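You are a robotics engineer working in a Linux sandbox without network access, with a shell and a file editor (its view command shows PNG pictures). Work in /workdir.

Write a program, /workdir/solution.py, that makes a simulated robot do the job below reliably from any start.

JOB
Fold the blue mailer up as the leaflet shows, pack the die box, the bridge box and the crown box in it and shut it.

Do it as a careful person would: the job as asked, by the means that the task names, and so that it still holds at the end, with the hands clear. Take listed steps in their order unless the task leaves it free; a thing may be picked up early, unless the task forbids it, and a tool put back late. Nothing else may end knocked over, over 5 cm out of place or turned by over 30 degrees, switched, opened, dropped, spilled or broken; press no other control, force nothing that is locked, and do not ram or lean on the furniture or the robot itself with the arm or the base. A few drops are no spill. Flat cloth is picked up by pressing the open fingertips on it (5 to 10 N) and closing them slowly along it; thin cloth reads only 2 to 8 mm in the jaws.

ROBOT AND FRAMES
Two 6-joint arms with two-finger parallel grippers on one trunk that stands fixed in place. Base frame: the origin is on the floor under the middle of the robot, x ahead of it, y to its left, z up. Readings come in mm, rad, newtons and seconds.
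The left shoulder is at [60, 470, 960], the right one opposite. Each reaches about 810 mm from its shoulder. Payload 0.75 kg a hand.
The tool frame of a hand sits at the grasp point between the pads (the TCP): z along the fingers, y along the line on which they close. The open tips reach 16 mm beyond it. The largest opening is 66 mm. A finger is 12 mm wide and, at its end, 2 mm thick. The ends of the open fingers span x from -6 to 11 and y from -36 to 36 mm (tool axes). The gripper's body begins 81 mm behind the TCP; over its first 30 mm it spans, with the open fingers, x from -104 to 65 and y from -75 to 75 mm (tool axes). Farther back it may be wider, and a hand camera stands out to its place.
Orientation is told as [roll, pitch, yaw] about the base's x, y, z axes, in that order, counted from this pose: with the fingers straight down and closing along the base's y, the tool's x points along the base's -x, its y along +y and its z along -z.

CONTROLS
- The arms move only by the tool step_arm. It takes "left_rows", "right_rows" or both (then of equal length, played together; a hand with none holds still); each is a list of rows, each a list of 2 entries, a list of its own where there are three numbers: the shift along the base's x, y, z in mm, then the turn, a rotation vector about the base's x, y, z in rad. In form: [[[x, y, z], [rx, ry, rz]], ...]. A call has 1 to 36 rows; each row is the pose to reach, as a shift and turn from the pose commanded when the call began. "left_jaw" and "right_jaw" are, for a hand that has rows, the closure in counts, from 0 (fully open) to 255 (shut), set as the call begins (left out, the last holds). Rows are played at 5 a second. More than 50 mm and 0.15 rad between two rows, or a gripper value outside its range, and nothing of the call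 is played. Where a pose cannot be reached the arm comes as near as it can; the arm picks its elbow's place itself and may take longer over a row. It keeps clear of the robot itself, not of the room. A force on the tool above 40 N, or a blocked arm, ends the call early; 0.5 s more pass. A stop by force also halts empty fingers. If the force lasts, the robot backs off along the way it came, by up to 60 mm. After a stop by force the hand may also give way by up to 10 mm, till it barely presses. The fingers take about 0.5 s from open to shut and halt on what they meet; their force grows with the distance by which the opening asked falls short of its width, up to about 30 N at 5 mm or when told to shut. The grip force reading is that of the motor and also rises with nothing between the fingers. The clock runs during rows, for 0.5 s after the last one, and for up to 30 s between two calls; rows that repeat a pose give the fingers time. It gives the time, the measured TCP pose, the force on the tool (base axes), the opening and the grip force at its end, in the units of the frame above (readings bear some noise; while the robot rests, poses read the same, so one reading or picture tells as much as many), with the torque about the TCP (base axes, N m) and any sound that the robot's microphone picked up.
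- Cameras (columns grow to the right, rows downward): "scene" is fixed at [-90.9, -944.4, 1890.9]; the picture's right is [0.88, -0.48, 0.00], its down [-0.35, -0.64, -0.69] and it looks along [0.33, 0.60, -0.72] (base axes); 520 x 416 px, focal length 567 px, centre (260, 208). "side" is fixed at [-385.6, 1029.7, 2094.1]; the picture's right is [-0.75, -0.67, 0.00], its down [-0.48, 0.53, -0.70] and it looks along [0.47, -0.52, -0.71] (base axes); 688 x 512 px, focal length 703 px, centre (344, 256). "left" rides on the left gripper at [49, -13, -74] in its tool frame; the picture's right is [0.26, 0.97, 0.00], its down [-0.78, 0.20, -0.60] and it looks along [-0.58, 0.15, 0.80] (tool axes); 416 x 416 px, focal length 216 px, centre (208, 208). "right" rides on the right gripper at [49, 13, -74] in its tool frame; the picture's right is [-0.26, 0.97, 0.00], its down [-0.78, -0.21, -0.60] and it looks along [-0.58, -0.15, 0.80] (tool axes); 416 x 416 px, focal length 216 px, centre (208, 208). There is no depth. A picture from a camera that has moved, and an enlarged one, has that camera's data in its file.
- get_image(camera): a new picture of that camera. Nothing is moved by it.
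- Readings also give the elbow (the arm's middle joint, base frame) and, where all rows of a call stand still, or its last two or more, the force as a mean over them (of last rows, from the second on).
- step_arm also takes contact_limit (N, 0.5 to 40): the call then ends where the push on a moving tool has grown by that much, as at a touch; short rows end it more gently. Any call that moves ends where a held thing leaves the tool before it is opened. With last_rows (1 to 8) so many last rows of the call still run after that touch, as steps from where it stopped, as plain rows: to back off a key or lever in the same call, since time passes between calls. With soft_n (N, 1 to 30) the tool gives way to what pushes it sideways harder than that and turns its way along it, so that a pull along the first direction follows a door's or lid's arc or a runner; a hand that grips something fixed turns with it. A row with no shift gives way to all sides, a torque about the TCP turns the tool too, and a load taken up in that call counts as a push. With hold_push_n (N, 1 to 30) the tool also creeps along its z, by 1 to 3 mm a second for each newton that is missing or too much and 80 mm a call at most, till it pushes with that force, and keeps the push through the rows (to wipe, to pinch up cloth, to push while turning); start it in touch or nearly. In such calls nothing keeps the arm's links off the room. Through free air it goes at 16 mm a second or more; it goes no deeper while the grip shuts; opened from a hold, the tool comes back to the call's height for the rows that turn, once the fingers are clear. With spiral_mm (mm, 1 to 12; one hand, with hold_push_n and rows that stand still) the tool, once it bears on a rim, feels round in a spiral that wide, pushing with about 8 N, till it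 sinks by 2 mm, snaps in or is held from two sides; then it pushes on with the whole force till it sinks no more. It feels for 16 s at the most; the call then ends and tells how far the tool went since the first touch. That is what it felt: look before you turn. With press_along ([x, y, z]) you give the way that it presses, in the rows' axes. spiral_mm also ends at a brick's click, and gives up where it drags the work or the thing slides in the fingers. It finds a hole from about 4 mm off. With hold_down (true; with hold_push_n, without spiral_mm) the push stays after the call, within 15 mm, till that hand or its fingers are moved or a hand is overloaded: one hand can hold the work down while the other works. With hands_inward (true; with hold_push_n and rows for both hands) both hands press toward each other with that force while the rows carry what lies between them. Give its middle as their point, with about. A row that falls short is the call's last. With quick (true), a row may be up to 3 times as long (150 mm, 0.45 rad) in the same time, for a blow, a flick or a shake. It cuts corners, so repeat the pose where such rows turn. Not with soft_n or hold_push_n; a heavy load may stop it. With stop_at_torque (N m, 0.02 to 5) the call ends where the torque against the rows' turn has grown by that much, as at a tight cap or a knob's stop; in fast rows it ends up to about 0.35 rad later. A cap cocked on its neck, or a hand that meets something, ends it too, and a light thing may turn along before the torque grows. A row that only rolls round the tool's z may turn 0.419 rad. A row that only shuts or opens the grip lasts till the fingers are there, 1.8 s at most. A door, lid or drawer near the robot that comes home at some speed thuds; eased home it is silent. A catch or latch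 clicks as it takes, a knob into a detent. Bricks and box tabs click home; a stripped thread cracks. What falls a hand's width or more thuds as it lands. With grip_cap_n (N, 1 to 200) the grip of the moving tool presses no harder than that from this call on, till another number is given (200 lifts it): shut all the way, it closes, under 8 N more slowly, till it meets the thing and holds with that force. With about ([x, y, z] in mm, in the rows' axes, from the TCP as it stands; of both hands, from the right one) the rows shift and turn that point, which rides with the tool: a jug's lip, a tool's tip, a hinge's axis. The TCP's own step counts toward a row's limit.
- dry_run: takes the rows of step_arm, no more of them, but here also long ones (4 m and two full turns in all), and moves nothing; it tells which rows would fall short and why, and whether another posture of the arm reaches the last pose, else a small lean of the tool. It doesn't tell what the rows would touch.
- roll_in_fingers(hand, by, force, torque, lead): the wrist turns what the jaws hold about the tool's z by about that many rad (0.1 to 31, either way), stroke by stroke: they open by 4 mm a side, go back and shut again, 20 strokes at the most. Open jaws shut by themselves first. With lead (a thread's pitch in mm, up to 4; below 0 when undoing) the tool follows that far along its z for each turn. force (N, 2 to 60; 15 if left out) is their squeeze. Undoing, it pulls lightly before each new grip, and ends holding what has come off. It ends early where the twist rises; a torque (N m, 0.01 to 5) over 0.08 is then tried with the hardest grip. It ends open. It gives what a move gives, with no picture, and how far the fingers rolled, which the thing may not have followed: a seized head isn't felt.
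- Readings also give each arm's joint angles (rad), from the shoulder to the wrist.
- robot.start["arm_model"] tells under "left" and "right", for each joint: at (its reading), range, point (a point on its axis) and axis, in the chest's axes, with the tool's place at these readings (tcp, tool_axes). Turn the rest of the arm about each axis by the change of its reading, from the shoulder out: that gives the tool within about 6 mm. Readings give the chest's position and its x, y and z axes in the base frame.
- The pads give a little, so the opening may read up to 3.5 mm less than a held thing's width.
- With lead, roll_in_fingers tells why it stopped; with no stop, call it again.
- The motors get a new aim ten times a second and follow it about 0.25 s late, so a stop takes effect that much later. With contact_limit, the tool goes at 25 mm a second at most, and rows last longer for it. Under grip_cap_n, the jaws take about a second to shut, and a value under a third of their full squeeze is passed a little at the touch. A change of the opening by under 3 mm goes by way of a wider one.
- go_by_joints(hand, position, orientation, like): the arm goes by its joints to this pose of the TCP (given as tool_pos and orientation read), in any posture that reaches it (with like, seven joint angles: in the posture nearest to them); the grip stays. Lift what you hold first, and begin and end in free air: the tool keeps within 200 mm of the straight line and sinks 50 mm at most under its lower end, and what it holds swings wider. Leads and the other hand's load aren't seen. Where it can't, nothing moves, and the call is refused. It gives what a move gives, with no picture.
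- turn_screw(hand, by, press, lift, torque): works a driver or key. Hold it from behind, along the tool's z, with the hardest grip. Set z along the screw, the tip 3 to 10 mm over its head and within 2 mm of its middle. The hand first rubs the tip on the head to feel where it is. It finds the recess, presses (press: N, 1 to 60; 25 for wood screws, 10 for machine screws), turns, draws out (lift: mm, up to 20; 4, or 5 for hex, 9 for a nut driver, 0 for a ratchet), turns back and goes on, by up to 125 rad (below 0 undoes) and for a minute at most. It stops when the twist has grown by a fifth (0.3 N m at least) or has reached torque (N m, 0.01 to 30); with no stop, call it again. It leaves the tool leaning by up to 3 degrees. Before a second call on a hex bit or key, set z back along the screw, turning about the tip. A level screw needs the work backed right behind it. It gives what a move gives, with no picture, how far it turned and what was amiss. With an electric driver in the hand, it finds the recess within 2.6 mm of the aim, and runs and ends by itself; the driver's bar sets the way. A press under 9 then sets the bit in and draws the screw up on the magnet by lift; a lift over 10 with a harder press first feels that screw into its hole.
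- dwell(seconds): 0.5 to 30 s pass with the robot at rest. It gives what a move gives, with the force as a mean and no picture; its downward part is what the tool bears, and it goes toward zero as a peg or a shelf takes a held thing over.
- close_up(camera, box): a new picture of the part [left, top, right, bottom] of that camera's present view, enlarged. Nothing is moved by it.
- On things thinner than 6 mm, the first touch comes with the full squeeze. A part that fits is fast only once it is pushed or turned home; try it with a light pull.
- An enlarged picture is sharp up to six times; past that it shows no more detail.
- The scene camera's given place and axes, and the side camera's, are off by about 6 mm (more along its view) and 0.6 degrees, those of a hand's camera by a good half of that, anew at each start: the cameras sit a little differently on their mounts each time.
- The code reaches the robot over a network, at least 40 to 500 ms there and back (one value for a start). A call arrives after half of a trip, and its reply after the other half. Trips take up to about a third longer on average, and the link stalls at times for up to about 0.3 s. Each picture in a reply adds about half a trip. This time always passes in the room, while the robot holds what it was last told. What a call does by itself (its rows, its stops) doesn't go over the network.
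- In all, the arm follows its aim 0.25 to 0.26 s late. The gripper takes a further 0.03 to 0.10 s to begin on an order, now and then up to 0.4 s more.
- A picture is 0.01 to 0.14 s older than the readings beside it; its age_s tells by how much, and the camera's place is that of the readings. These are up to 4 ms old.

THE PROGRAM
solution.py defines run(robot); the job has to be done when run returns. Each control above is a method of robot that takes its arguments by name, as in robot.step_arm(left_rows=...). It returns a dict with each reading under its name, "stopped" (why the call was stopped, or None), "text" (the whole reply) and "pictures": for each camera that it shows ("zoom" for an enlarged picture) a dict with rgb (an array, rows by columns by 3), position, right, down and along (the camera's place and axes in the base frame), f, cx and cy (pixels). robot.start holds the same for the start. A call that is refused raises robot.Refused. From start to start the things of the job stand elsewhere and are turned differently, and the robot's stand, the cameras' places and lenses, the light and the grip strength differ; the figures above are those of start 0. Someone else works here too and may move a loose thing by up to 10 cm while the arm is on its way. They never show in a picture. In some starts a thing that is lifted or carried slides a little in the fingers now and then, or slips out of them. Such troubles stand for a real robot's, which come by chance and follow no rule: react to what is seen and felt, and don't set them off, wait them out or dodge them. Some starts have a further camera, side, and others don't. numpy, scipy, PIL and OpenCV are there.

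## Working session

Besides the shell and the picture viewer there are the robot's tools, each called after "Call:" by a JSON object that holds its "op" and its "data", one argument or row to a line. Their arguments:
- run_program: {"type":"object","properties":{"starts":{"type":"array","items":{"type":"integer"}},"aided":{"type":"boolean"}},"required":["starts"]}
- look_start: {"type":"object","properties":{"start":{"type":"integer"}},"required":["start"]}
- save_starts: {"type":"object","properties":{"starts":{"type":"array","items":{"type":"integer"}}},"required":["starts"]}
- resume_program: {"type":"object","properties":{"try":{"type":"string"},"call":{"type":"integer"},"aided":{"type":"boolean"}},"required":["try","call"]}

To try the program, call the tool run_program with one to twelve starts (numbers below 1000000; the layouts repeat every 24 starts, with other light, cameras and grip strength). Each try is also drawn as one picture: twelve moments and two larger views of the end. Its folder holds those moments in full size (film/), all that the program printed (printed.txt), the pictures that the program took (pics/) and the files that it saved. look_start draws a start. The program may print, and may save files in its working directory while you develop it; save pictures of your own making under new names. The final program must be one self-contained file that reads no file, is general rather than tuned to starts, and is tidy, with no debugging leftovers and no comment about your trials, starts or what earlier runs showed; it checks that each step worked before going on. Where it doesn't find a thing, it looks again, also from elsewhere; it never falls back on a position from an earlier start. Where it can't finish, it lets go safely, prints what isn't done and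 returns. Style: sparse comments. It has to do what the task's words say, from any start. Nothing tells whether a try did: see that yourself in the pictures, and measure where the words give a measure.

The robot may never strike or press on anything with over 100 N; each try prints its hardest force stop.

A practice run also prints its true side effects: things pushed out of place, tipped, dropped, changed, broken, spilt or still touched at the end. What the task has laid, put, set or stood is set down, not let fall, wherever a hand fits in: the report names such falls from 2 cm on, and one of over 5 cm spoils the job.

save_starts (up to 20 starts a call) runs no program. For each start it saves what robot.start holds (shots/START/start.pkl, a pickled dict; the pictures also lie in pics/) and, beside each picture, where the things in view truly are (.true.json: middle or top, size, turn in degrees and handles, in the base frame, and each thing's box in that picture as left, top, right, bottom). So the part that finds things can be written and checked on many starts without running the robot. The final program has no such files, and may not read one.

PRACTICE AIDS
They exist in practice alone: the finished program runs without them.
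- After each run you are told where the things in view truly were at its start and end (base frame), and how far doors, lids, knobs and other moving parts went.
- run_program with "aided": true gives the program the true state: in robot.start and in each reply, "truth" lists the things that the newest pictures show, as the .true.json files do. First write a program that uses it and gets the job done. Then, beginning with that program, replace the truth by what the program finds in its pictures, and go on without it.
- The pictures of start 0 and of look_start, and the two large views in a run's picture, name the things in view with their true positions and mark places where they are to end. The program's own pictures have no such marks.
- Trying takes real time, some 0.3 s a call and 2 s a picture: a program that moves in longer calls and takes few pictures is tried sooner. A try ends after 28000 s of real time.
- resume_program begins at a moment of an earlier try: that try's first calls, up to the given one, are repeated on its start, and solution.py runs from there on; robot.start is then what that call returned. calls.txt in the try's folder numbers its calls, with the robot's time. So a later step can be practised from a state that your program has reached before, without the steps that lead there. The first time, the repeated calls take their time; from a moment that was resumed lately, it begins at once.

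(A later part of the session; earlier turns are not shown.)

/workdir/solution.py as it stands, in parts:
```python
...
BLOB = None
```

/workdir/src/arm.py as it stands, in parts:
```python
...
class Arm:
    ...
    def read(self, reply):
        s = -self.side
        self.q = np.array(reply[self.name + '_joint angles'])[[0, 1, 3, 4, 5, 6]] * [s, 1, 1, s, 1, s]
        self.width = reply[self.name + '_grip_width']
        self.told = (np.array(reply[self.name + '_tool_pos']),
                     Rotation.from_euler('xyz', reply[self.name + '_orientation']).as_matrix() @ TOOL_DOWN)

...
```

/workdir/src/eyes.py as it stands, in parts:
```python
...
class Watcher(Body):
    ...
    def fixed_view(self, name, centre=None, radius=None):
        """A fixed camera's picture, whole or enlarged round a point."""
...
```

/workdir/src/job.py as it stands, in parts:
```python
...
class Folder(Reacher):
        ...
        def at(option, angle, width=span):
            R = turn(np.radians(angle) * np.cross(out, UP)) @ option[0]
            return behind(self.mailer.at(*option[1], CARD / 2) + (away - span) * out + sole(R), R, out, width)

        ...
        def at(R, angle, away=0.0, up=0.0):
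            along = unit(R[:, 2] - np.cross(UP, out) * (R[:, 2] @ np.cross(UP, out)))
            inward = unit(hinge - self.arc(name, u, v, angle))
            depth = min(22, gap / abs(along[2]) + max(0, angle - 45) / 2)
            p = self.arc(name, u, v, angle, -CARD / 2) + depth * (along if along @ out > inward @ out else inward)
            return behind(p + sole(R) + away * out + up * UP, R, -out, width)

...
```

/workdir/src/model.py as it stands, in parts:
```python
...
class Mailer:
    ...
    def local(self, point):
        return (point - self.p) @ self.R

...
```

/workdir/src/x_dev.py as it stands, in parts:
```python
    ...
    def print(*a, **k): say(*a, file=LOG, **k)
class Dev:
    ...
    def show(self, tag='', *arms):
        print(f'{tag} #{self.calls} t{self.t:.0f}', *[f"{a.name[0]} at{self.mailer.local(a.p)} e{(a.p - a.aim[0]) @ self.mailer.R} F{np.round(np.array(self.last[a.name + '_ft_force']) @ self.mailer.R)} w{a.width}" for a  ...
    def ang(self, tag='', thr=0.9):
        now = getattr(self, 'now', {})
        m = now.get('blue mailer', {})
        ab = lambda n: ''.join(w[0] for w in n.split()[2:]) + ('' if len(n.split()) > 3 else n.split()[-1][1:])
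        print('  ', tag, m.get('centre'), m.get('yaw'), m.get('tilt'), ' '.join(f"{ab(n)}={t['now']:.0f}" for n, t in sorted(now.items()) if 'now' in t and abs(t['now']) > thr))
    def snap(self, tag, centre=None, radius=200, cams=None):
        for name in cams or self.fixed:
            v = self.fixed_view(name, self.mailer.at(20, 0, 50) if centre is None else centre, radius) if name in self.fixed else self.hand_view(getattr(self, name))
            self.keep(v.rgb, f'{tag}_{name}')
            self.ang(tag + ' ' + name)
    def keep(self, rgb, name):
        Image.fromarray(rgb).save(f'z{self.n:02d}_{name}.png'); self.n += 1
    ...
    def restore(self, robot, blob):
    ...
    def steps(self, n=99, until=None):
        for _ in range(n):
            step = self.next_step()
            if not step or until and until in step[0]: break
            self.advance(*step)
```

```bash
cd /workdir && cat src/head.py src/arm.py
```

```text
import collections
import contextlib
import copy
import functools
import itertools

import cv2
import numpy as np
from scipy.optimize import least_squares
from scipy.spatial.distance import cdist
from scipy.spatial.transform import Rotation

UP = np.array([0, 0, 1.0])


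class Trouble(Exception):
    """A step that could not be done."""


class NoWay(Trouble):
    """A step for which no clear poses were found."""


class Stopped(Trouble):
    """A move that the robot ended early."""


def turn(vector):
    return Rotation.from_rotvec(vector).as_matrix()


def rotvec(R):
    return Rotation.from_matrix(R).as_rotvec()


def unit(v):
    v = np.asarray(v, float)
    return v / np.linalg.norm(v)


def cos(degrees):
    return np.cos(np.radians(degrees))


def sin(degrees):
    return np.sin(np.radians(degrees))


# ---------------------------------------------------------------- the arms
TOOL_DOWN = np.diag([-1.0, 1, -1])
TIP = np.array([3.2, 0, 16.0])
OPEN = 66.0


def _spin(axis, a):
    c, s = np.cos(a), np.sin(a)
    return np.array({'x': [[1, 0, 0], [0, c, -s], [0, s, c]], 'y': [[c, 0, s], [0, 1, 0], [-s, 0, c]],
                     'z': [[c, -s, 0], [s, c, 0], [0, 0, 1]]}[axis])


def pointing(heading, dip=90, roll=0):
    """Tool axes with the fingers at this heading and dip; without roll they close level, across the heading."""
    heading, dip, roll = np.radians([heading, dip, roll])
    return _spin('z', heading) @ _spin('y', dip - np.pi / 2) @ TOOL_DOWN @ _spin('z', roll)


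# The hand's body as blocks (low and high corner), from the fingertips: slide rail, both cameras, wrist.
BLOCKS = np.array([((-22, -78, -127), (22, 78, -97)), ((22, -20, -110), (62, 20, -82)),
                   ((-108, -22, -161), (-30, 22, -116)), ((-30, -30, -230), (30, 30, -127))], float)
BODY = np.array([(x, y, z) for low, high in BLOCKS
                 for x in np.linspace(low[0], high[0], 3) for y in np.linspace(low[1], high[1], 2 + int(high[1] / 20))
                 for z in np.linspace(low[2], high[2], 2 + int((high[2] - low[2]) / 40))])


def hand_points(p, R, width):
    fingers = [(x * (5 + 0.345 * d), s * (width / 2 + y), -d) for d in (0, 15, 30, 50, 70)
               for x in (-1, 1) for s in (1, -1) for y in (0.1 * d, 2.2 + 0.43 * d)]
    return p + np.vstack([BODY, fingers]) @ R.T


def body_gap(points, p, R):
    local = ((points - p) @ R)[:, None]
    return np.sqrt((np.maximum(np.maximum(BLOCKS[:, 0] - local, local - BLOCKS[:, 1]), 0) ** 2).sum(2).min(initial=1e6))


def finger_gap(points, p, R, width):
    x, y, z = ((points - p) @ R).T
    d, y = np.clip(-z, 0, 72), np.abs(y) - width / 2
    outside = [np.abs(x) - 5 - 0.345 * d, np.maximum(0.1 * d - y, y - 2.2 - 0.43 * d), np.maximum(z, -97 - z)]
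    return np.sqrt((np.maximum(outside, 0) ** 2).sum(0).min(initial=1e6))


class Arm:
    """One arm. Joints: azimuth, shoulder, elbow, forearm roll, wrist pitch, wrist roll.

    Its poses are those of the point midway between the fingertips, corrected by the calibration."""
    LOW = np.array([-3.0, -1.7, 0.55, -2.95, 0.25, -2.95])
    HIGH = np.array([3.0, 1.2, 3.0, 2.95, 2.1, 2.95])
    STIFFNESS = np.array([43, 265, 227, 10.4, 37, 10.4])
    UPPER, FORE, HAND = 305.94, 300.0, 199.7
    BEND = np.arctan2(60, 300)
    FLANGE = np.array([[0, 0, 1.0], [0, 1, 0], [-1, 0, 0]])

    def __init__(self, name, start):
        self.name, self.side = name, 1 if name == 'left' else -1
        self.shoulder = np.array(start['chest position']) + [60, 470 * self.side, 0]
        self.offset, self.mount = np.zeros(6), np.zeros(6)
        self.read(start)
        self.restart(self.tool(self.q))

    def read(self, reply):
        s = -self.side
        self.q = np.array(reply[self.name + '_joint angles'])[[0, 1, 3, 4, 5, 6]] * [s, 1, 1, s, 1, s]
        self.width = reply[self.name + '_grip_width']
        self.told = (np.array(reply[self.name + '_tool_pos']),
                     Rotation.from_euler('xyz', reply[self.name + '_orientation']).as_matrix() @ TOOL_DOWN)

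    def restart(self, sent):
        self.sent, self.goal = sent, self.q.copy()
        self.way, self.trim, self.force = np.zeros(6), np.zeros(6), np.zeros(3)

    def chain(self, q):
        """Elbow, wrist and the tool's axes."""
        R = _spin('z', q[0])
        elbow = self.shoulder + R @ _spin('y', q[1] + self.BEND)[:, 2] * self.UPPER
        R = R @ _spin('y', q[1] + q[2] - np.pi / 2)
        return elbow, elbow + R[:, 0] * self.FORE, R @ _spin('x', q[3]) @ _spin('y', q[4]) @ _spin('x', q[5]) @ self.FLANGE

    def tool(self, q):
        _, wrist, R = self.chain(q)
        return wrist + R[:, 2] * self.HAND, R

    def pose(self, q):
        p, R = self.tool(q + self.offset)
        return p + R @ TIP, R

    @property
    def p(self):
        return self.pose(self.q)[0]

    @property
    def R(self):
        return self.pose(self.q)[1]

    @property
    def aim(self):
        return self.pose(self.goal)

    def swing(self, R):
        return np.linalg.norm(rotvec(R @ self.aim[1].T))

    def joints(self, p, R):
        d = p - R @ TIP - R[:, 2] * self.HAND - self.shoulder
        a, b, reach = self.UPPER, self.FORE, np.linalg.norm(d)
        lift = np.arccos(np.clip((a * a + reach * reach - b * b) / (2 * a * reach), -1, 1))
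        bend = np.arccos(np.clip((reach * reach - a * a - b * b) / (2 * a * b), -1, 1))
        q = [np.arctan2(d[1], d[0]), np.arctan2(np.hypot(d[0], d[1]), d[2]) - lift - self.BEND, bend + self.BEND]
        W = (_spin('z', q[0]) @ _spin('y', q[1] + q[2] - np.pi / 2)).T @ R @ self.FLANGE.T
        wrist = [np.arctan2(W[1, 0], -W[2, 0]), np.arccos(np.clip(W[0, 0], -1, 1)), np.arctan2(W[0, 1], W[0, 2])]
        return np.array(q + wrist) - self.offset

    def room(self, poses):
        """How far, in rad, these poses in a row stay from the joints' limits."""
        q = np.unwrap([self.joints(*pose[:2]) for pose in poses], axis=0)
        return min((q - self.LOW).min(), (self.HIGH - q).min())

    def torque(self, q, force):
        here = self.pose(q)[0]
        return np.array([(self.pose(q + 1e-3 * e)[0] - here) @ force for e in np.eye(6)])

    def command(self, q, force):
        """Takes q as the next goal; gives the pose to ask for, allowing for sag, friction and a force to exert."""
        elbow, wrist, R = self.chain(q)
        out = np.array([np.cos(q[0]), np.sin(q[0]), 0])
        upper, fore, hand = (elbow - self.shoulder) @ out, (wrist - elbow) @ out, R[:, 2] @ out
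        sag = np.array([0, 0.0564 * upper + 0.0386 * fore + 2.84 * hand, 0.0273 * fore + 2 * hand, 0, 0, 0])
        sag[3:5] = 5 * np.hypot(*R[:2, 2]) * np.array([0, np.cos(q[3])])
        friction = np.array([5.4, 0.5 + 0.53 * abs(sag[1]), 6.9, 2.5, 2.2, 5.0])
        spring = self.torque(q, force) / self.STIFFNESS if force.any() else 0
        self.way = np.clip(self.way + (q - self.goal) / 0.0015, -1, 1)
        self.trim *= np.exp(-np.abs(q - self.goal) / 0.15)
        self.goal, self.force = q, force
        return self.tool(q + (self.way * friction - sag) / 1000 + spring + self.trim)

    def between(self, a, b, t):
        """The pose at share t of the way between two sets of joint angles."""
        (p0, R0), (p1, R1) = self.pose(a), self.pose(b)
        if np.abs(b - a)[3:].max() < 0.8:
            R = turn(t * rotvec(R1 @ R0.T)) @ R0
        else:
            R = self.pose(a + t * (b - a))[1]
        return p0 + t * (p1 - p0), R

    def balls(self):
        elbow, wrist, _ = self.chain(self.q + self.offset)
        hand = hand_points(self.p, self.R, self.width)
        links = np.vstack([np.linspace(self.shoulder, elbow, 10), np.linspace(elbow, wrist, 10)])
        return [(links, 75), (hand[:len(BODY)], 30), (hand[len(BODY):], 16)]

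    def camera(self, picture):
        """Where the hand's camera is said to sit, in tool axes."""
        p, R = self.told
        axes = np.column_stack([picture['right'], picture['down'], picture['along']])
        return (np.array(picture['position']) - p) @ R, Rotation.from_matrix(R.T @ axes).as_matrix()


def counts(width):
    return int(np.interp(width, [0, 0.5, 4, 14, 25, 45, 56, OPEN], [255, 250, 240, 200, 160, 80, 40, 0]))


class Body:
    """Both arms, moved along fingertip poses (place, axes) or (place, axes, force to exert)."""

    def __init__(self, robot):
        self.robot = robot
        self.left, self.right = self.arms = [Arm(name, robot.start) for name in ('left', 'right')]

    def call(self, control, **arguments):
        reply = getattr(self.robot, control)(**arguments)
        if 'left_tool_pos' in reply:
            for arm in self.arms:
                arm.read(reply)
        return reply

    def jump(self, arm, p, R):
        """Goes by the joints, in free air; afterwards the commanded pose is known for sure."""
        q = arm.joints(p, R)
        p, R = arm.tool(q)
        s = -arm.side
        self.call('go_by_joints', hand=arm.name, position=p.tolist(), like=np.insert(q * [s, 1, 1, s, 1, s], 2, 0).tolist(),
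                  orientation=Rotation.from_matrix(R @ TOOL_DOWN).as_euler('xyz').tolist())
        arm.restart((p, R))

    def move(self, paths, speed=140, jaws=None, rest=0, **options):
        """paths: for each arm a list of poses; the arms go through theirs in step. jaws: openings in mm."""
        plans = {arm: [] for arm in paths}
        for k in range(max(map(len, paths.values()))):
            legs, rows = {}, 1
            for arm, path in paths.items():
                p, R, *force = path[min(k, len(path) - 1)]
                q0, f0 = plans[arm][-1] if plans[arm] else (arm.goal, arm.force)
                q = arm.joints(np.asarray(p, float), R)
                if np.linalg.norm(arm.pose(q)[0] - p) > 3:
                    raise Trouble(f'the {arm.name} arm cannot reach {np.round(p)}')
                legs[arm] = q0, q, f0, np.array(force[0] if force else np.zeros(3), float)
                probes = [arm.between(q0, q, t) for t in np.linspace(0, 1, 5)]
                swing = 4 * max(np.linalg.norm(rotvec(b[1] @ a[1].T)) for a, b in zip(probes, probes[1:]))
                rows = max(rows, swing / min(0.115, speed / 700), np.linalg.norm(p - probes[0][0]) / (speed / 5),
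                           np.linalg.norm(legs[arm][3] - f0) / 4)
            rows = int(np.ceil(rows))
            for arm, (q0, q, f0, f) in legs.items():
                plans[arm] += [(arm.joints(*arm.between(q0, q, t)), f0 + t * (f - f0)) for t in np.arange(1, rows + 1) / rows]
        poses = {arm: [arm.command(*step) for step in plan + plan[-1:] * rest] for arm, plan in plans.items()}
        options.update({arm.name + '_jaw': counts(width) for arm, width in (jaws or {}).items()})
        self.play(poses, options)

    def play(self, poses, options):
        def gap(a, b):
            return max(np.linalg.norm(a[0] - b[0]) / 48, np.linalg.norm(rotvec(a[1] @ b[1].T)) / 0.145)

        while any(poses.values()):
            rows, last = {arm: [] for arm in poses}, {arm: arm.sent for arm in poses}
            for _ in range(36):
                if not any(poses.values()) or any(r and np.linalg.norm(r[-1][1]) > 2.8 for r in rows.values()):
                    break
                share = 1 / np.ceil(max(gap(poses[arm][0], last[arm]) for arm in poses) + 1e-9)
                for arm in poses:
                    (p0, R0), (p, R) = last[arm], poses[arm].pop(0) if share == 1 else poses[arm][0]
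                    p, R = last[arm] = p0 + share * (p - p0), turn(share * rotvec(R @ R0.T)) @ R0
                    rows[arm].append([(p - arm.sent[0]).tolist(), rotvec(R @ arm.sent[1].T).tolist()])
            reply = self.call('step_arm', **{arm.name + '_rows': rows[arm] for arm in rows}, **options)
            short = [key for key in reply if 'out of reach' in key or 'short' in key]
            for arm in poses:
                arm.sent = last[arm]
            if reply['stopped'] or short and any(np.linalg.norm(arm.told[0] - arm.sent[0]) > 20 for arm in poses):
                for arm in poses:
                    arm.restart(arm.told)
                raise Stopped(f"a move was cut short: {reply['stopped'] or short[0]}")

    def settle(self, *arms, within=1.2):
        """Works off what the joints still lack of their goals."""
        for _ in range(3):
            poses = {}
            for arm in arms:
                if np.linalg.norm(arm.p - arm.aim[0]) > within:
                    lack = arm.goal - arm.q
                    off = np.abs(lack) > 0.0012
                    onward = np.sign(lack) * arm.way > 0.5
                    arm.trim += np.clip(lack, -0.03, 0.03) * (off & onward)
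                    arm.way = np.where(off, np.sign(lack), arm.way)
                    poses[arm] = [arm.command(arm.goal, arm.force)]
            if not poses:
                break
            self.play(poses, {})

    def grip(self, arm, width, **options):
        self.move({arm: [(*arm.aim, arm.force)]}, jaws={arm: width}, rest=1, **options)
```

```bash
cd /workdir && cat src/x_dev.py src/e49.py lg.py
```

```text
import pickle
from PIL import Image
np.set_printoptions(precision=1, suppress=True, linewidth=200)
say = print
if __name__ != 'sol':
    LOG = open('log.txt', 'w', buffering=1)
    def print(*a, **k): say(*a, file=LOG, **k)
class Dev:
    n = 0
    calls = 0
    def call(self, control, **a):
        r = super().call(control, **a)
        self.calls += 1
        if 'truth' in r:
            self.now = {t['name']: t for t in r['truth']}
            self.T = {**(self.T if control in ('get_image', 'close_up') else {}), **self.now} if control in ('get_image', 'close_up') else {}
        if 't' in r: self.t = r['t']
        if 'left_tool_pos' in r: self.last = r
        if r.get('stopped') or 'click' in r.get('text', '') or 'thud' in r.get('text', '') or 'sound' in r:
            print('   !!', self.calls, (r.get('stopped') or '')[:75], r.get('stopped') and [np.round(r[a + '_ft_force']) for a in ('left', 'right')], [l for l in r['text'].split('\n') if 'click' in l or 'thud' in l][:2])
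        if any('out of reach' in k or 'short' in k for k in r): print('   !! SHORT', self.calls + 0, {k: v for k, v in r.items() if 'reach' in k or 'short' in k}, [(a.p - a.aim[0]) for a in self.arms], r['text'][:300].replace('\n', '|'))
        return r
    whys = []; T = {}; now = {}
    @property
    def real(self): return type(self.robot).__name__ != 'Mock'
    def glimpse(self, tag, arm, *names):
        if not self.real: return
        self.call('get_image', camera=arm.name); now = self.now; m = self.mailer
        print(f"  {tag} #{self.calls} at{m.local(arm.p)} e{(arm.p - arm.aim[0]) @ m.R} F{np.round(np.array(self.last[arm.name + '_ft_force']) @ m.R)} w{arm.width}", now.get('dispatch board' if tag == 'push' else 'blue mailer', {}).get('centre'), now.get('dispatch board', {}).get('yaw') if tag == 'push' else '', *[now.get(self.true_name(n), {}).get('now') for n in names])
    def saw(self, m, views):
        T = self.T; t = T.get('blue mailer'); ab = lambda n: n[:2] if isinstance(n, str) else 'rl'[n[1] > 0] + ''.join(w[0] for w in n[0].split('_'))
        out = []
        for n in NAMES[1:]:
            k = T.get(self.true_name(n), {}).get('now')
            if abs(m[n] - self.said.get(n, 0)) > 4 or k is not None and abs(k - m[n]) > 3.5:
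                out.append(f"{ab(n)}={m[n]:.0f}" + (f"({k:.0f})" if k is not None and abs(k - m[n]) > 2 else '?' if k is None and T else ''))
                self.said = {**self.said, n: m[n]}
        print(f"  saw z{self.n} #{self.calls} t{self.t:.0f} {m.p[:2]} {np.degrees(m.yaw):.1f}", f"e{(m.p - t['centre'])} {np.degrees(m.yaw) - t['yaw'] - 90:.1f}" if t else '', f"{share_found(views):.2f}", *out)
        pickle.dump(dict(tag='look', truth=T, before=self.mailer.__dict__, mailer=m.copy().__dict__, arms=[(a.q, a.offset, a.width) for a in self.arms],
                         views={k: {j: x for j, x in v.__dict__.items() if j not in ('blue', 'tint', 'dark', 'dim', 'votes')} for k, v in enumerate(views)}), open(f'v{self.n:02d}.pkl', 'wb'))
        ims = []
        for v in views:
            im = v.rgb.copy()
            for p in edges_in_view(m, v)[2][::2]: cv2.circle(im, np.round(p - .5).astype(int).tolist(), 1, (255, 255, 0), -1)
            ims.append(cv2.resize(im, (v.width * 416 // v.height, 416)))
        self.keep(np.hstack(ims), 'look')
    said = {}
    def look(self, *a, **k):
        m = super().look(*a, **k); self.store(str(self.calls), quiet=True); return m
    def hindrance(self, arm, poses, width, touch=(), alone=False, margin=4, mailer=None):
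        why = super().hindrance(arm, poses, width, touch, alone, margin, mailer)
        if why == 'the card' and len(poses) == 1 and mailer:
            out = []
            for n in NAMES:
                c = mailer.cloud([k for k in NAMES if k != n]); r = c[c[:, 2] > TABLE + 5]
                out.append((body_gap(c, *poses[0][:2]) - 2, 'body', str(n)))
                if n not in touch: out.append((finger_gap(r, *poses[0][:2], width), 'finger', str(n)))
            why = ' '.join(min(out)[1:])
        return why
    def why(self, why, poses):
        arm = self.worker
        if why == 'the joints':
            q = np.unwrap([arm.joints(*p[:2]) for p in poses], axis=0); lo, hi = q - arm.LOW, arm.HIGH - q
            k, j = np.unravel_index(np.minimum(lo, hi).argmin(), q.shape); why = f"q{j}{'-' if lo[k, j] < 0 else '+'}"
        elif not why:
            o = self.other(arm); why = f'gap{min(min(body_gap(h, *o.aim), finger_gap(h, *o.aim, 14)) for h in [hand_points(*p[:2], 20) for p in poses]) // 5 * 5:.0f}'
        self.whys = self.whys + [why]
        if __import__('os').environ.get('V'): print('       ', np.round(poses[0][1][:, 2] @ self.mailer.R, 2).tolist(), np.round(poses[0][1][:, 0] @ self.mailer.R, 1).tolist(), why)
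    def chosen(self, arm, poses, stance, gap):
        m = self.mailer; f = lambda v: np.round(v @ m.R, 2).tolist()
        print(f"     {arm.name} z{f(poses[0][1][:, 2])}>{f(poses[-1][1][:, 2])} x{poses[0][1][:, 0] @ m.R} other at{m.local(stance[0])} z{f(stance[1][:, 2])} x{stance[1][:, 0] @ m.R} gap {gap:.0f}")
    def arrange(self, *a):
        self.whys = []; self.worker = a[0]
        try: return super().arrange(*a)
        except Trouble:
            print('      ', collections.Counter(self.whys)); raise
    probing = True
    def probe(self, tag, arm, name, width):
        if not self.probing: return
        self.call('get_image', camera=arm.name); R = arm.R; m = self.mailer
        y = R[:, 1] * np.sign(R[:, 1] @ -self.outward(name)); now = getattr(self, 'now', {})
        print(f" {tag} tip{m.local(arm.p - width / 2 * y - sole(R))} e{(arm.p - arm.aim[0]) @ m.R} a={now.get(self.true_name(name), {}).get('now')} c{now.get('blue mailer', {}).get('centre')} w{arm.width}")
    def probe_all(self, arm, m):
        if self.probing != 2: return
        v = self.fixed_view('side', m.at(20, 0, 50), 260); self.keep(v.rgb, 'p')
        self.ang(f"  e{(arm.p - arm.aim[0]) @ m.R} w{arm.width}", 2.5)
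    def show(self, tag='', *arms):
        print(f'{tag} #{self.calls} t{self.t:.0f}', *[f"{a.name[0]} at{self.mailer.local(a.p)} e{(a.p - a.aim[0]) @ self.mailer.R} F{np.round(np.array(self.last[a.name + '_ft_force']) @ self.mailer.R)} w{a.width}" for a in arms or self.arms])
    def ang(self, tag='', thr=0.9):
        now = getattr(self, 'now', {})
        m = now.get('blue mailer', {})
        ab = lambda n: ''.join(w[0] for w in n.split()[2:]) + ('' if len(n.split()) > 3 else n.split()[-1][1:])
        print('  ', tag, m.get('centre'), m.get('yaw'), m.get('tilt'), ' '.join(f"{ab(n)}={t['now']:.0f}" for n, t in sorted(now.items()) if 'now' in t and abs(t['now']) > thr))
    def snap(self, tag, centre=None, radius=200, cams=None):
        for name in cams or self.fixed:
            v = self.fixed_view(name, self.mailer.at(20, 0, 50) if centre is None else centre, radius) if name in self.fixed else self.hand_view(getattr(self, name))
            self.keep(v.rgb, f'{tag}_{name}')
            self.ang(tag + ' ' + name)
    def keep(self, rgb, name):
        Image.fromarray(rgb).save(f'z{self.n:02d}_{name}.png'); self.n += 1
    def store(self, tag, quiet=False):
        self.snapshots = getattr(self, 'snapshots', {})
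        for v in self.fixed.values():
            for k in ('rgb', 'blue', 'tint', 'dark', 'dim', 'votes'): v.__dict__.pop(k, None)
        d = {k: v for k, v in self.__dict__.items() if k not in ('robot', 'worker', 'snapshots', 'arms', 'left', 'right', 'fixed', 'mailer', 'last', 'now')}
        d.update(home=None, _home=(self.home.p, self.home.yaw))
        d.update(holder=self.holder and self.holder.name, blocks={}, _blocks={k: (b.p, b.yaw) for k, b in self.blocks.items()})
        d.update(_arms=[a.__dict__ for a in self.arms], _fixed={k: v.__dict__ for k, v in self.fixed.items()}, _mailer=self.mailer.__dict__)
        pickle.dump(d, open(f'state_{tag}.pkl', 'wb'))
        if not quiet: print(f'== state {tag} after call {self.calls}, t {self.t:.0f}')
    def restore(self, robot, blob):
        import base64, zlib
        d = pickle.loads(zlib.decompress(base64.b64decode(blob)))
        def make(cls, dd):
            o = cls.__new__(cls); o.__dict__.update(dd); return o
        self.left, self.right = self.arms = [make(Arm, a) for a in d.pop('_arms')]
        self.fixed = {k: make(View, v) for k, v in d.pop('_fixed').items()}
        self.mailer = make(Mailer, d.pop('_mailer'))
        self.blocks, self.holder, self.touched, self.done, self.tries, self.fast, self.cramped = {}, None, [], set(), collections.Counter(), {}, False; self.guesses = []; d.pop('things', 0)
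        self.__dict__.update(d); self.robot = robot; self.last = robot.start
        self.holder = self.holder and getattr(self, self.holder); self.blocks = {k: Block(k, *v) for k, v in d.get('_blocks', {}).items()}
        if '_home' in d: self.home = Block('board', *d['_home'])
        return self
    TRUE = {'front': 'front wall', 'back': 'back wall', 'lid': 'lid', 'tuck': 'tuck flap', 'front_ear': 'front ear', 'back_ear': 'back ear', 'wing': 'lid wing', 'outer': 'outer wall', 'top': 'wall top', 'inner': 'inner wall'}
    def true_name(self, n):
        return 'blue mailer ' + (self.TRUE[n] if isinstance(n, str) else ('left ' if n[1] > 0 else 'right ') + self.TRUE[n[0]])
    def peek(self, tag, centre=None, radius=220, hands=None, save=True, expect=None, keep=False):
        m = self.mailer.copy() if keep else self.mailer; T = {}; views = {}
        for name in list(self.fixed) + [a.name for a in (self.arms if hands is None else hands)]:
            views[name] = self.fixed_view(name, m.at(30, 0, 50) if centre is None else centre, radius) if name in self.fixed else self.hand_view(getattr(self, name))
            T.update(self.now)
        self.now = T; before = m.copy()
        for n in NAMES[1:]:
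            t = T.get(self.true_name(n))
            if t: m[n] = t['now']
        t = T.get('blue mailer')
        if t:
            if not hasattr(self, 'bias'): self.bias = (m.p - t['centre'], m.yaw - np.radians(t['yaw']))
            m.p, m.R = np.r_[(t['centre'] + self.bias[0])[:2], 741.5], turn([0, 0, np.radians(t['yaw']) + self.bias[1]])
        if save:
            pickle.dump(dict(tag=tag, truth=T, before=before.__dict__, mailer=m.copy().__dict__, arms=[(a.q, a.offset, a.width) for a in self.arms],
                             views={k: {j: x for j, x in v.__dict__.items() if j not in ('blue', 'tint', 'dark', 'dim', 'votes')} for k, v in views.items()}), open(f'v{self.n:02d}_{tag}.pkl', 'wb'))
            H = 416
            self.keep(np.hstack([cv2.resize(v.rgb, (v.width * H // v.height, H)) for v in views.values()]), tag)
        if not keep: fit(m, list(views.values()), unsure(1.5, 0.7, creases=0.5), reaches=(4, 3, 2, 1.5))
        self.ang(tag); self.T = T
    def dev_things(self, T=None):
        self.blocks = {n: Block(n, c, np.radians(y)) for n, c, y in (('board', (507, -183, 740), -93), ('die box', (587, -188, 745), -87), ('bridge box', (502, -183, 745), -94), ('crown box', (422, -178, 745), -100))}
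    def spotted(self, block):
        t = self.now.get(block.name.replace('board', 'dispatch board')); al = 90 if block.name[0] == 'c' else 180
        print(f"  spot {block.name} {block.p} {np.degrees(block.yaw):.0f}", f"local{self.mailer.local(block.p)[:2]}" if self.inside(block.p) else '', f"e{block.p[:2] - t['centre'][:2]} {(np.degrees(block.yaw) - t['yaw'] + al / 2) % al - al / 2:.0f} z{t['centre'][2]} tilt{t['tilt']}" if t else '')
    def steps(self, n=99, until=None):
        for _ in range(n):
            step = self.next_step()
            if not step or until and until in step[0]: break
            self.advance(*step)
class X(Dev, Job): pass
def run(robot):
    import traceback, time
    b = X(robot) if BLOB is None else X.__new__(X).restore(robot, BLOB)
    try:
        if BLOB is None: b.prepare()
        b.work(); say('DONE', b.calls, round(time.process_time()), {k: n for k, n in b.tries.items() if n > 1})
    except Exception as e:
        print(traceback.format_exc()); say('FAILED', b.calls, repr(e), {k: n for k, n in b.tries.items() if n > 1})
# python lg.py RUN [from-regex] [n] [-v]: compact log
import sys,re
a=[x for x in sys.argv[1:] if x!='-v']; v='-v' in sys.argv
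L=open(f'runs/{a[0]}/log.txt').read().split('\n')
if len(a)>1: L=L[next(i for i,l in enumerate(L) if re.search(a[1],l)):]
if not v: L=[l for l in L if not l.startswith('  ') or l.startswith(('  saw','   !!','       Counter','  spot'))]
print('\n'.join(re.sub(r'\s+',' ',l)[:200] if l.startswith(' ') else l[:200] for l in L[:int(a[2]) if len(a)>2 else 999]))
```

```bash
cd /workdir && python lg.py 110_start3 'fold the back wall' 40 -v | cut -c1-260; ls runs/110_start3 | head -80 | tr '\n' ' '
```

```text
fold the back wall
 Counter({'q2-': 4, "finger ('front_ear', 1)": 2, 'q5-': 1, 'the table': 1, "body ('front_ear', 1)": 1, 'body front': 1})
 Counter({'q2-': 4, 'q4-': 3, 'q5-': 1, "finger ('front_ear', 1)": 1, 'q5+': 1})
 left z[-0.58, -0.14, -0.8]>[0.67, -0.14, -0.73] x[ 0.8 -0.1 -0.6] other at[ 15. -62. 5.3] z[0.24, 0.73, -0.64] x[-0.2 -0.6 -0.8] gap 37
 raised #306 at[36. 88.7 50.1] e[ 0.5 -1.7 3.2] F[ 1. -1. 13.] w1.7 [380.0, 115.0, 741.0] 77.9 83.6 80.1
 right z[-0.1, 0.88, -0.46]>[-0.02, 0.88, -0.47] x[-0.2 -0.5 -0.9] other at[35.5 90.4 46.9] z[0.67, -0.14, -0.73] x[ 0.7 -0.1 0.7] gap 105
could not fold the back wall: the pinch missed the back
 guesses [1275, 1283]
 saw z16 #322 t485 [377.4 118.5] 4.8 e[ 63.4 -33.5 -0.5] 22.8 0.03 fr=79(64) ba=68(43) li=1(-4) lbe=80(87) rbe=6(1) rw=44(-0)
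 guesses [3081, 3098]
 saw z17 #322 t485 [314.6 152.3] -19.0 e[ 0.6 0.3 -0.5] -1.0 0.61 fr=79(64) ba=41(43) li=1(-4) lbe=80(87) rbe=4(1) rw=3(-0)
move the blank between the hands
 Counter({'the platform': 24, 'q4-': 6})
could not move the blank between the hands: the hands cannot get at the front
 saw z18 #328 t500 [315.2 152.2] -19.9 e[ 0.2 0.2 -0.5] -0.9 0.76 fr=63 lbe=86
move the blank between the hands
 Counter({'the platform': 24, 'q4-': 6})
could not move the blank between the hands: the hands cannot get at the front
 saw z19 #334 t506 [315.4 152.2] -19.8 e[ 0.4 0.2 -0.5] -0.8 0.77
move the blank between the hands
 Counter({'the platform': 26, 'q4-': 4})
could not move the blank between the hands: the hands cannot get at the front
 saw z20 #338 t508 [315.1 152.2] -19.8 e[ 0.1 0.2 -0.5] -0.8 0.78
move the blank between the hands
 Counter({'the platform': 24, 'q4-': 6})
could not move the blank between the hands: the hands cannot get at the front
 saw z21 #342 t511 [315.1 152.4] -19.9 e[ 0.1 0.4 -0.5] -0.9 0.78
move the blank between the hands
 Counter({'the platform': 24, 'q4-': 6})
could not move the blank between the hands: the hands cannot get at the front
 saw z22 #346 t513 [315.3 152.2] -19.8 e[ 0.3 0.2 -0.5] -0.8 0.79
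Traceback (most recent call last):
 File "solution.py", line 2455, in run
 b.work(); say('DONE', b.calls, round(time.process_time()), {k: n for k, n in b.tries.items() if n > 1})
 ~~~~~~^^
 File "solution.py", line 2286, in work
 self.advance(*step)
 ~~~~~~~~~~~~^^^^^^^
 File "solution.py", line 2258, in advance
 raise Trouble(f'could not {name}')
calls.txt film film.png log.txt pics printed.txt solution.py state_115.pkl state_133.pkl state_148.pkl state_160.pkl state_178.pkl state_194.pkl state_213.pkl state_225.pkl state_237.pkl state_249.pkl state_267.pkl state_284.pkl state_296.pkl state_32.pkl state_322.pkl state_328.pkl state_334.pkl state_338.pkl state_342.pkl state_346.pkl state_57.pkl state_91.pkl v00.pkl v01.pkl v02.pkl v03.pkl v04.pkl v05.pkl v06.pkl v07.pkl v08.pkl v09.pkl v10.pkl v11.pkl v12.pkl v13.pkl v14.pkl v15.pkl v16.pkl v17.pkl v18.pkl v19.pkl v20.pkl v21.pkl v22.pkl z00_look.png z01_look.png z02_look.png z03_look.png z04_look.png z05_look.png z06_look.png z07_look.png z08_look.png z09_look.png z10_look.png z11_look.png z12_look.png z13_look.png z14_look.png z15_look.png z16_look.png z17_look.png z18_look.png z19_look.png z20_look.png z21_look.png z22_look.png 
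```

```bash
cd /workdir && sed -n 290,325p runs/110_start3/calls.txt | cut -c1-200; cat mk.py
```

```text
290 436.7 s step_arm
291 437.7 s step_arm
292 438.5 s step_arm
293 440.0 s step_arm
294 440.1 s close_up
295 440.1 s close_up
296 440.2 s get_image
297 445.0 s step_arm
298 448.2 s step_arm
299 450.3 s step_arm
300 451.1 s step_arm
301 455.7 s step_arm
302 456.9 s step_arm
303 458.2 s step_arm
304 462.9 s step_arm
305 463.6 s step_arm
306 463.7 s get_image
307 465.7 s step_arm
308 467.8 s step_arm
309 470.1 s step_arm
310 471.7 s step_arm
311 472.5 s step_arm
312 473.2 s step_arm
313 474.4 s step_arm
314 475.5 s step_arm
315 477.0 s step_arm
316 478.1 s step_arm
317 479.7 s step_arm
318 480.5 s step_arm
319 485.0 s step_arm
320 485.1 s close_up
321 485.2 s close_up
322 485.3 s get_image
323 497.1 s step_arm
324 498.7 s step_arm
325 500.3 s step_arm
import sys,base64,zlib,os
# mk.py exp [state.pkl] : builds solution.py for an experiment
parts=[p for p in ['head','model','vision','arm','calib','eyes','boxes','job','pack','board','task'] if os.path.exists(f'src/{p}.py')]
s=''.join(open(f'src/{p}.py').read().rstrip('\n')+'\n\n\n' for p in parts+['x_dev',sys.argv[1]])
if len(sys.argv)>2: s+='BLOB = %r\n'%base64.b64encode(zlib.compress(open(sys.argv[2],'rb').read())).decode()
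else: s+='BLOB = None\n'
open('solution.py','w').write(s); compile(s,'s','exec')
```

```bash
cd /workdir && cat > src/e50.py <<'EOF'
class X(Dev, Job):
    def play(self, poses, options):
        try: super().play(poses, options)
        finally:
            if self.tracing:
                v = self.fixed_view('side' if 'side' in self.fixed else 'scene', self.mailer.at(20, 0, 50), 260); self.keep(v.rgb, 'tr')
                self.ang(f'z{self.n-1} ' + ' '.join(f"{a.name[0]}{self.mailer.local(a.p)} w{a.width} F{np.round(np.array(self.last[a.name + '_ft_force']) @ self.mailer.R)}" for a in self.arms), 20)
    tracing = True
def run(robot):
    import traceback
    b = X.__new__(X).restore(robot, BLOB)
    try: b.steps(1)
    except Exception as e: print(traceback.format_exc())
EOF
python mk.py e50 runs/110_start3/state_296.pkl
```

```text
(no output)
```

Call:
{"op": "resume_program", "data": {
  "try": "110_start3",
  "call": 296,
  "aided": true
}}

```text
start 3: the program ran to its end; ended at 489 s after 43 calls; force stops 0; side effects: case board was pushed out of place; case mailer back is still touched; case mailer right back ear is still touched; picture: runs/111_start3/film.png
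truly, at the start (base frame, mm): blue mailer middle [399.0, 325.0, 741.0], turned -66.0 degrees; die box middle [606.0, -81.0, 755.0], turned -102.0 degrees; blue mailer inside top [403.0, 327.0, 743.0], turned -66.0 degrees; bridge box middle [525.0, -55.0, 754.0], turned -108.0 degrees; crown box middle [449.0, -31.0, 754.0], turned -114.0 degrees; blue mailer front wall middle [318.0, 290.0, 741.0], turned to 0.0 degrees (shut 90.0, open 0.0); blue mailer right outer wall middle [448.0, 214.0, 741.0], turned to -0.0 degrees (shut 90.0, open 0.0); blue mailer right front ear middle [363.0, 189.0, 741.0], turned to -0.0 degrees (shut 90.0, open 0.0); blue mailer back wall middle [481.0, 361.0, 741.0], turned to -0.0 degrees (shut 90.0, open 0.0); blue mailer right wall top middle [462.0, 182.0, 741.0], turned to 0.0 degrees (shut 90.0, open 0.0); blue mailer right back ear middle [523.0, 260.0, 741.0], turned to 0.0 degrees (shut 90.0, open 0.0); blue mailer left outer wall middle [351.0, 436.0, 741.0], turned to -0.0 degrees (shut 90.0, open 0.0); blue mailer left front ear middle [275.0, 391.0, 741.0], turned to -0.0 degrees (shut 90.0, open 0.0); blue mailer right inner wall middle [476.0, 149.0, 741.0], turned to 0.0 degrees (shut 90.0, open 0.0); blue mailer left back ear middle [435.0, 461.0, 741.0], turned to 0.0 degrees (shut 90.0, open 0.0); blue mailer left wall top middle [336.0, 469.0, 741.0], turned to 0.0 degrees (shut 90.0, open 0.0)
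truly, at the end (base frame, mm): blue mailer middle [376.0, 120.0, 742.0], turned -83.0 degrees; die box middle [644.0, -63.0, 755.0], turned -54.0 degrees; blue mailer inside top [380.0, 120.0, 743.0], turned -83.0 degrees; bridge box middle [571.0, -107.0, 754.0], turned -61.0 degrees; crown box middle [502.0, -148.0, 754.0], turned -67.0 degrees; blue mailer right back ear middle [456.0, 18.0, 771.0], turned to -1.4 degrees (shut 90.0, open 0.0); blue mailer right lid wing middle [482.0, 30.0, 855.0], turned to 1.2 degrees (shut 90.0, open 0.0); blue mailer right outer wall middle [390.0, 0.0, 742.0], turned to 0.2 degrees (shut 90.0, open 0.0); blue mailer back wall middle [443.0, 127.0, 773.0], turned to 71.1 degrees (shut 90.0, open 0.0); blue mailer right wall top middle [394.0, -36.0, 742.0], turned to 0.0 degrees (shut 90.0, open 0.0); blue mailer left lid wing middle [459.0, 231.0, 856.0], turned to 1.3 degrees (shut 90.0, open 0.0); blue mailer lid middle [471.0, 130.0, 855.0], turned to 0.4 degrees (shut 90.0, open 0.0); blue mailer left front ear middle [330.0, 206.0, 777.0], turned to 76.4 degrees (shut 90.0, open 0.0); blue mailer left back ear middle [409.0, 213.0, 779.0], turned to 81.4 degrees (shut 90.0, open 0.0); blue mailer right inner wall middle [398.0, -71.0, 742.0], turned to 0.6 degrees (shut 90.0, open 0.0); blue mailer front wall middle [316.0, 113.0, 774.0], turned to 82.1 degrees (shut 90.0, open 0.0)
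truly, parts that move: blue mailer front wall turns from 90 (shut) to 0 (open) degrees: 0 at the start, 0 to 89.6 on the way, 82.1 at the end; blue mailer right outer wall turns from 90 (shut) to 0 (open) degrees: -0 at the start, -2.3 to 2.7 on the way, 0.2 at the end; blue mailer right front ear turns from 90 (shut) to 0 (open) degrees: -0 at the start, -128.6 to 6.4 on the way, -60.2 at the end; blue mailer back wall turns from 90 (shut) to 0 (open) degrees: -0 at the start, -0.5 to 78.4 on the way, 71.1 at the end; blue mailer right wall top turns from 90 (shut) to 0 (open) degrees: 0 at the start, -0.7 to 1.6 on the way, 0 at the end; blue mailer right back ear turns from 90 (shut) to 0 (open) degrees: 0 at the start, -1.4 to 2.5 on the way, -1.4 at the end; blue mailer left outer wall turns from 90 (shut) to 0 (open) degrees: -0 at the start, -0.4 to 1.4 on the way, 0.4 at the end; blue mailer left front ear turns from 90 (shut) to 0 (open) degrees: -0 at the start, -3.5 to 151.8 on the way, 76.4 at the end
```

```bash
cd /workdir && cut -c1-230 runs/111_start3/log.txt; ls runs/111_start3/*.png | tr '\n' ' '
```

```text
fold the back wall
       Counter({'q2-': 4, "finger ('front_ear', 1)": 2, 'q5-': 1, 'the table': 1, "body ('front_ear', 1)": 1, 'body front': 1})
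       Counter({'q2-': 4, 'q4-': 3, 'q5-': 1, "finger ('front_ear', 1)": 1, 'q5+': 1})
     left z[-0.58, -0.14, -0.8]>[0.67, -0.14, -0.73] x[ 0.8 -0.1 -0.6] other at[ 15.  -62.    5.3] z[0.24, 0.73, -0.64] x[-0.2 -0.6 -0.8] gap 37
   z16 l[  5.9 270.9 146.3] w65.8 F[ 8. -2.  0.] r[ -44.  -232.   148.3] w14.8 F[ 3.  4. -2.] [379.0, 121.0, 744.0] -84.0 1 fw=76 lbe=86 lfe=76 liw=33 rfe=-60
   z17 l[  5.2 271.1 145.8] w65.8 F[ 6. -1. -0.] r[ 13.3 -60.5  13.5] w14.8 F[-5. -7.  5.] [379.0, 121.0, 744.0] -84.0 1 fw=76 lbe=86 lfe=76 liw=33 rfe=-60
   z18 l[  5.2 270.9 145.8] w65.8 F[ 5. -1. -0.] r[ 16.6 -60.5   6.8] w14.7 F[-3. -3. 27.] [379.0, 121.0, 741.0] -84.0 0 fw=83 lbe=86 lfe=76 liw=33 rfe=-60
   z19 l[  4.4 271.1 145.2] w65.8 F[ 5. -1. -1.] r[ 16.  -60.    6.7] w14.7 F[-3. -3. 26.] [379.0, 121.0, 741.0] -84.0 0 fw=83 lbe=86 lfe=76 liw=33 rfe=-60
   z20 l[112.9  89.5  49.1] w35.7 F[-19.   8.   3.] r[ 16.3 -59.9   6.1] w14.4 F[-1. -2. 25.] [379.0, 121.0, 741.0] -84.0 0 fw=83 lbe=86 rfe=-60
   z21 l[99.2 90.4 28.3] w35.7 F[18. -8. -6.] r[ 16.3 -59.9   6.1] w14.4 F[-1. -2. 26.] [379.0, 121.0, 741.0] -84.0 0 fw=83 lbe=86 rfe=-60
   z22 l[99.9 92.7 29.1] w1.7 F[ 3. -2. -1.] r[ 16.7 -60.1   5.9] w14.4 F[-2. -2. 26.] [379.0, 121.0, 742.0] -84.0 0 fw=83 lbe=81 rfe=-60
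   z23 l[37.7 92.2 49.5] w1.7 F[0. 3. 9.] r[ 16.7 -60.1   6. ] w14.3 F[-2. -1. 25.] [379.0, 121.0, 741.0] -84.0 0 bw=78 fw=83 lbe=82 lfe=76 rfe=-60
   z24 l[37.6 92.1 49.5] w1.7 F[ 1.  0. 11.] r[ 16.7 -60.1   6. ] w14.4 F[-3. -2. 24.] [379.0, 121.0, 741.0] -84.0 0 bw=78 fw=83 lbe=82 lfe=76 rfe=-60
  raised #315 at[37.6 92.1 49.5] e[2.1 1.7 2.6] F[ 1.  0. 11.] w1.7 [379.0, 121.0, 741.0]  78.2 83.2 82.1
     right z[-0.1, 0.88, -0.46]>[-0.02, 0.88, -0.47] x[-0.2 -0.5 -0.9] other at[35.5 90.4 46.9] z[0.67, -0.14, -0.73] x[ 0.7 -0.1  0.7] gap 105
   z25 l[37.2 92.6 49.1] w1.7 F[-1. -1. 13.] r[ 12.2 -56.4   6.4] w14.8 F[-3. -2.  3.] [379.0, 121.0, 741.0] -84.0 0 bw=78 fw=83 lbe=82 lfe=76 rfe=-60
   z26 l[37.2 92.4 49.2] w1.7 F[ 0.  1. 13.] r[ 14.4 -62.3 177.7] w14.8 F[ 2.  0. -6.] [379.0, 121.0, 742.0] -84.0 0 bw=78 fw=83 lbe=82 lfe=76 liw=33
   z27 l[37.3 92.3 49.3] w1.7 F[ 1.  1. 12.] r[  72.4 -127.8   59. ] w35.9 F[-9. -5.  4.] [379.0, 121.0, 742.0] -84.0 0 bw=78 lbe=82 lfe=76 liw=33
   z28 l[37.3 92.3 49.3] w1.7 F[ 1.  2. 12.] r[ 64.2 -74.5  33.5] w35.9 F[-11.  -8.   6.] [379.0, 121.0, 742.0] -84.0 0 bw=78 lbe=82 lfe=76 liw=33
   z29 l[37.3 92.3 49.3] w1.7 F[-0.  1. 12.] r[ 64.9 -73.9  33.6] w2.0 F[-12.  -8.   7.] [379.0, 120.0, 742.0] -84.0 0 bw=78 lbe=82 lfe=76 liw=33
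  taken #326 at[ 64.9 -73.9  33.6] e[ 1.   0.1 -1.1] F[-12.  -8.   7.] w2.0 [379.0, 120.0, 742.0]  78.4 None 81.4
   z30 l[31.5 92.9 41.7] w29.5 F[1. 1. 2.] r[ 64.8 -73.9  32.7] w2.0 F[-11.  -7.   5.] [380.0, 121.0, 742.0] -84.0 0 bw=78 lbe=81 lfe=76 liw=33
   z31 l[13.5 94.1 69. ] w29.5 F[ 4. -4. -7.] r[ 64.8 -73.9  32.7] w2.0 F[-11.  -7.   5.] [380.0, 121.0, 742.0] -84.0 0 bw=78 lbe=81 lfe=76 liw=33
   z32 l[13.1 94.7 69.2] w29.5 F[ 3. -3. -5.] r[ 65.7 -73.5  31.7] w2.0 F[-5. -2. 13.] [377.0, 120.0, 742.0] -84.0 0 bw=71 lbe=81 lfe=76 liw=33
   z33 l[13.1 94.7 69.2] w29.5 F[ 4. -3. -4.] r[ 65.  -73.8  30.5] w2.0 F[-5. -4. 13.] [377.0, 120.0, 742.0] -84.0 0 bw=71 lbe=81 lfe=76 liw=33
   z34 l[ -7.9  61.5 137.1] w65.9 F[ 1. -1. -4.] r[ 66.1 -74.6  30.9] w2.0 F[-4. -2. 13.] [376.0, 120.0, 742.0] -83.0 0 bw=71 fw=82 lbe=81 lfe=76
  saw z35 #339 t488 [377.  118.5] 5.8 e[ 1.  -1.5 -0.5] -1.2 0.74 ba=69(71) rbe=5(-1)
runs/111_start3/film.png runs/111_start3/z16_tr.png runs/111_start3/z17_tr.png runs/111_start3/z18_tr.png runs/111_start3/z19_tr.png runs/111_start3/z20_tr.png runs/111_start3/z21_tr.png runs/111_start3/z22_tr.png runs/111_start3/z23_tr.png runs/111_start3/z24_tr.png runs/111_start3/z25_tr.png runs/111_start3/z26_tr.png runs/111_start3/z27_tr.png runs/111_start3/z28_tr.png runs/111_start3/z29_tr.png runs/111_start3/z30_tr.png runs/111_start3/z31_tr.png runs/111_start3/z32_tr.png runs/111_start3/z33_tr.png runs/111_start3/z34_tr.png runs/111_start3/z35_look.png 
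```

```bash
cd /workdir && cat > src/e51.py <<'EOF'
def run(robot):
    b = X.__new__(X).restore(robot, BLOB)
    for a in b.arms: a.read(robot.start)
    b.t = 0
    b.show()
    b.snap('a', radius=260, cams=list(b.fixed) + ['left', 'right'])
class X(Dev, Job): pass
EOF
python mk.py e51 runs/110_start3/state_296.pkl; python lg.py 110_start0 'fold the back wall' 12 -v | cut -c1-260
```

```text
fold the back wall
 Counter({'q2-': 4, "body ('front_ear', 1)": 3, "finger ('front_ear', 1)": 2, 'the table': 1})
 Counter({'q4-': 5, 'q2-': 4, 'q5+': 1})
 left z[-0.58, -0.14, -0.8]>[0.67, -0.14, -0.73] x[ 0.8 -0.1 -0.6] other at[ 0. -45. 5.9] z[0.11, 0.41, -0.91] x[ 0.8 -0.5 -0.1] gap 36
 raised #290 at[35.4 88.6 49.2] e[-0.1 -1.8 2.2] F[ 4. -3. 8.] w1.8 [375.0, 112.0, 741.0] 76.8 83.4 78.5
 right z[-0.1, 0.88, -0.46]>[-0.02, 0.88, -0.47] x[-0.2 -0.5 -0.9] other at[35.5 90.4 46.9] z[0.67, -0.14, -0.73] x[ 0.7 -0.1 0.7] gap 105
could not fold the back wall: the pinch missed the back
 guesses [1249, 1312]
 saw z15 #305 t490 [380.9 119.7] 4.5 e[ 66.9 -29.3 -0.5] 23.5 0.04 fr=74(57) ba=68(42) li=0(-3) lbe=80(87) rbe=13(1) rw=39(-0)
 guesses [2857, 2865]
 saw z16 #305 t490 [316.1 153.6] -18.5 e[ 2.1 4.6 -0.5] 0.5 0.60 fr=74(57) ba=42 lfe=84(80) lbe=80(87) rbe=4(1) rw=3(-0)
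move the blank between the hands
```

Call:
{"op": "resume_program", "data": {
  "try": "110_start3",
  "call": 309,
  "aided": true
}}

```text
start 3: the program ran to its end; ended at 475 s after 4 calls; force stops 0; side effects: case board was pushed out of place; case mailer left back ear is still touched; picture: runs/112_start3/film.png
truly, at the start (base frame, mm): blue mailer middle [399.0, 325.0, 741.0], turned -66.0 degrees; die box middle [606.0, -81.0, 755.0], turned -102.0 degrees; blue mailer inside top [403.0, 327.0, 743.0], turned -66.0 degrees; bridge box middle [525.0, -55.0, 754.0], turned -108.0 degrees; crown box middle [449.0, -31.0, 754.0], turned -114.0 degrees; blue mailer front wall middle [318.0, 290.0, 741.0], turned to 0.0 degrees (shut 90.0, open 0.0); blue mailer right outer wall middle [448.0, 214.0, 741.0], turned to -0.0 degrees (shut 90.0, open 0.0); blue mailer right front ear middle [363.0, 189.0, 741.0], turned to -0.0 degrees (shut 90.0, open 0.0); blue mailer back wall middle [481.0, 361.0, 741.0], turned to -0.0 degrees (shut 90.0, open 0.0); blue mailer right wall top middle [462.0, 182.0, 741.0], turned to 0.0 degrees (shut 90.0, open 0.0); blue mailer right back ear middle [523.0, 260.0, 741.0], turned to 0.0 degrees (shut 90.0, open 0.0); blue mailer left outer wall middle [351.0, 436.0, 741.0], turned to -0.0 degrees (shut 90.0, open 0.0); blue mailer left front ear middle [275.0, 391.0, 741.0], turned to -0.0 degrees (shut 90.0, open 0.0); blue mailer right inner wall middle [476.0, 149.0, 741.0], turned to 0.0 degrees (shut 90.0, open 0.0); blue mailer left back ear middle [435.0, 461.0, 741.0], turned to 0.0 degrees (shut 90.0, open 0.0); blue mailer left wall top middle [336.0, 469.0, 741.0], turned to 0.0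 degrees (shut 90.0, open 0.0)
truly, at the end (base frame, mm): blue mailer middle [379.0, 121.0, 742.0], turned -84.0 degrees; die box middle [644.0, -63.0, 755.0], turned -54.0 degrees; blue mailer inside top [383.0, 121.0, 743.0], turned -84.0 degrees; bridge box middle [571.0, -107.0, 754.0], turned -61.0 degrees; crown box middle [502.0, -148.0, 754.0], turned -67.0 degrees; blue mailer left back ear middle [409.0, 213.0, 777.0], turned to 82.2 degrees (shut 90.0, open 0.0); blue mailer right back ear middle [452.0, 18.0, 773.0], turned to 1.2 degrees (shut 90.0, open 0.0); blue mailer left front ear middle [333.0, 208.0, 776.0], turned to 76.4 degrees (shut 90.0, open 0.0); blue mailer right lid wing middle [470.0, 29.0, 860.0], turned to 1.3 degrees (shut 90.0, open 0.0); blue mailer left outer wall middle [367.0, 241.0, 742.0], turned to 0.4 degrees (shut 90.0, open 0.0); blue mailer left lid wing middle [449.0, 230.0, 859.0], turned to 1.3 degrees (shut 90.0, open 0.0); blue mailer left wall top middle [363.0, 277.0, 742.0], turned to -0.3 degrees (shut 90.0, open 0.0); blue mailer right wall top middle [395.0, -35.0, 743.0], turned to 0.0 degrees (shut 90.0, open 0.0); blue mailer back wall middle [442.0, 128.0, 774.0], turned to 77.7 degrees (shut 90.0, open 0.0); blue mailer right outer wall middle [391.0, 1.0, 742.0], turned to 0.1 degrees (shut 90.0, open 0.0); blue mailer left inner wall middle [360.0, 307.0, 759.0], turned to 33.1 degrees (shut 90.0, open 0.0)
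truly, parts that move: blue mailer front wall turns from 90 (shut) to 0 (open) degrees: 0 at the start, 0 to 83.2 on the way, 82.2 at the end; blue mailer right outer wall turns from 90 (shut) to 0 (open) degrees: -0 at the start, -0.7 to 0.1 on the way, 0.1 at the end; blue mailer right front ear turns from 90 (shut) to 0 (open) degrees: -0 at the start, -60.3 to -0 on the way, -60 at the end; blue mailer back wall turns from 90 (shut) to 0 (open) degrees: -0 at the start, -0 to 77.7 on the way, 77.7 at the end; blue mailer right wall top turns from 90 (shut) to 0 (open) degrees: 0 at the start, 0 to 0 on the way, 0 at the end; blue mailer right back ear turns from 90 (shut) to 0 (open) degrees: 0 at the start, 0 to 1.3 on the way, 1.2 at the end; blue mailer left outer wall turns from 90 (shut) to 0 (open) degrees: -0 at the start, -0 to 0.4 on the way, 0.4 at the end; blue mailer left front ear turns from 90 (shut) to 0 (open) degrees: -0 at the start, -0 to 76.4 on the way, 76.4 at the end
```

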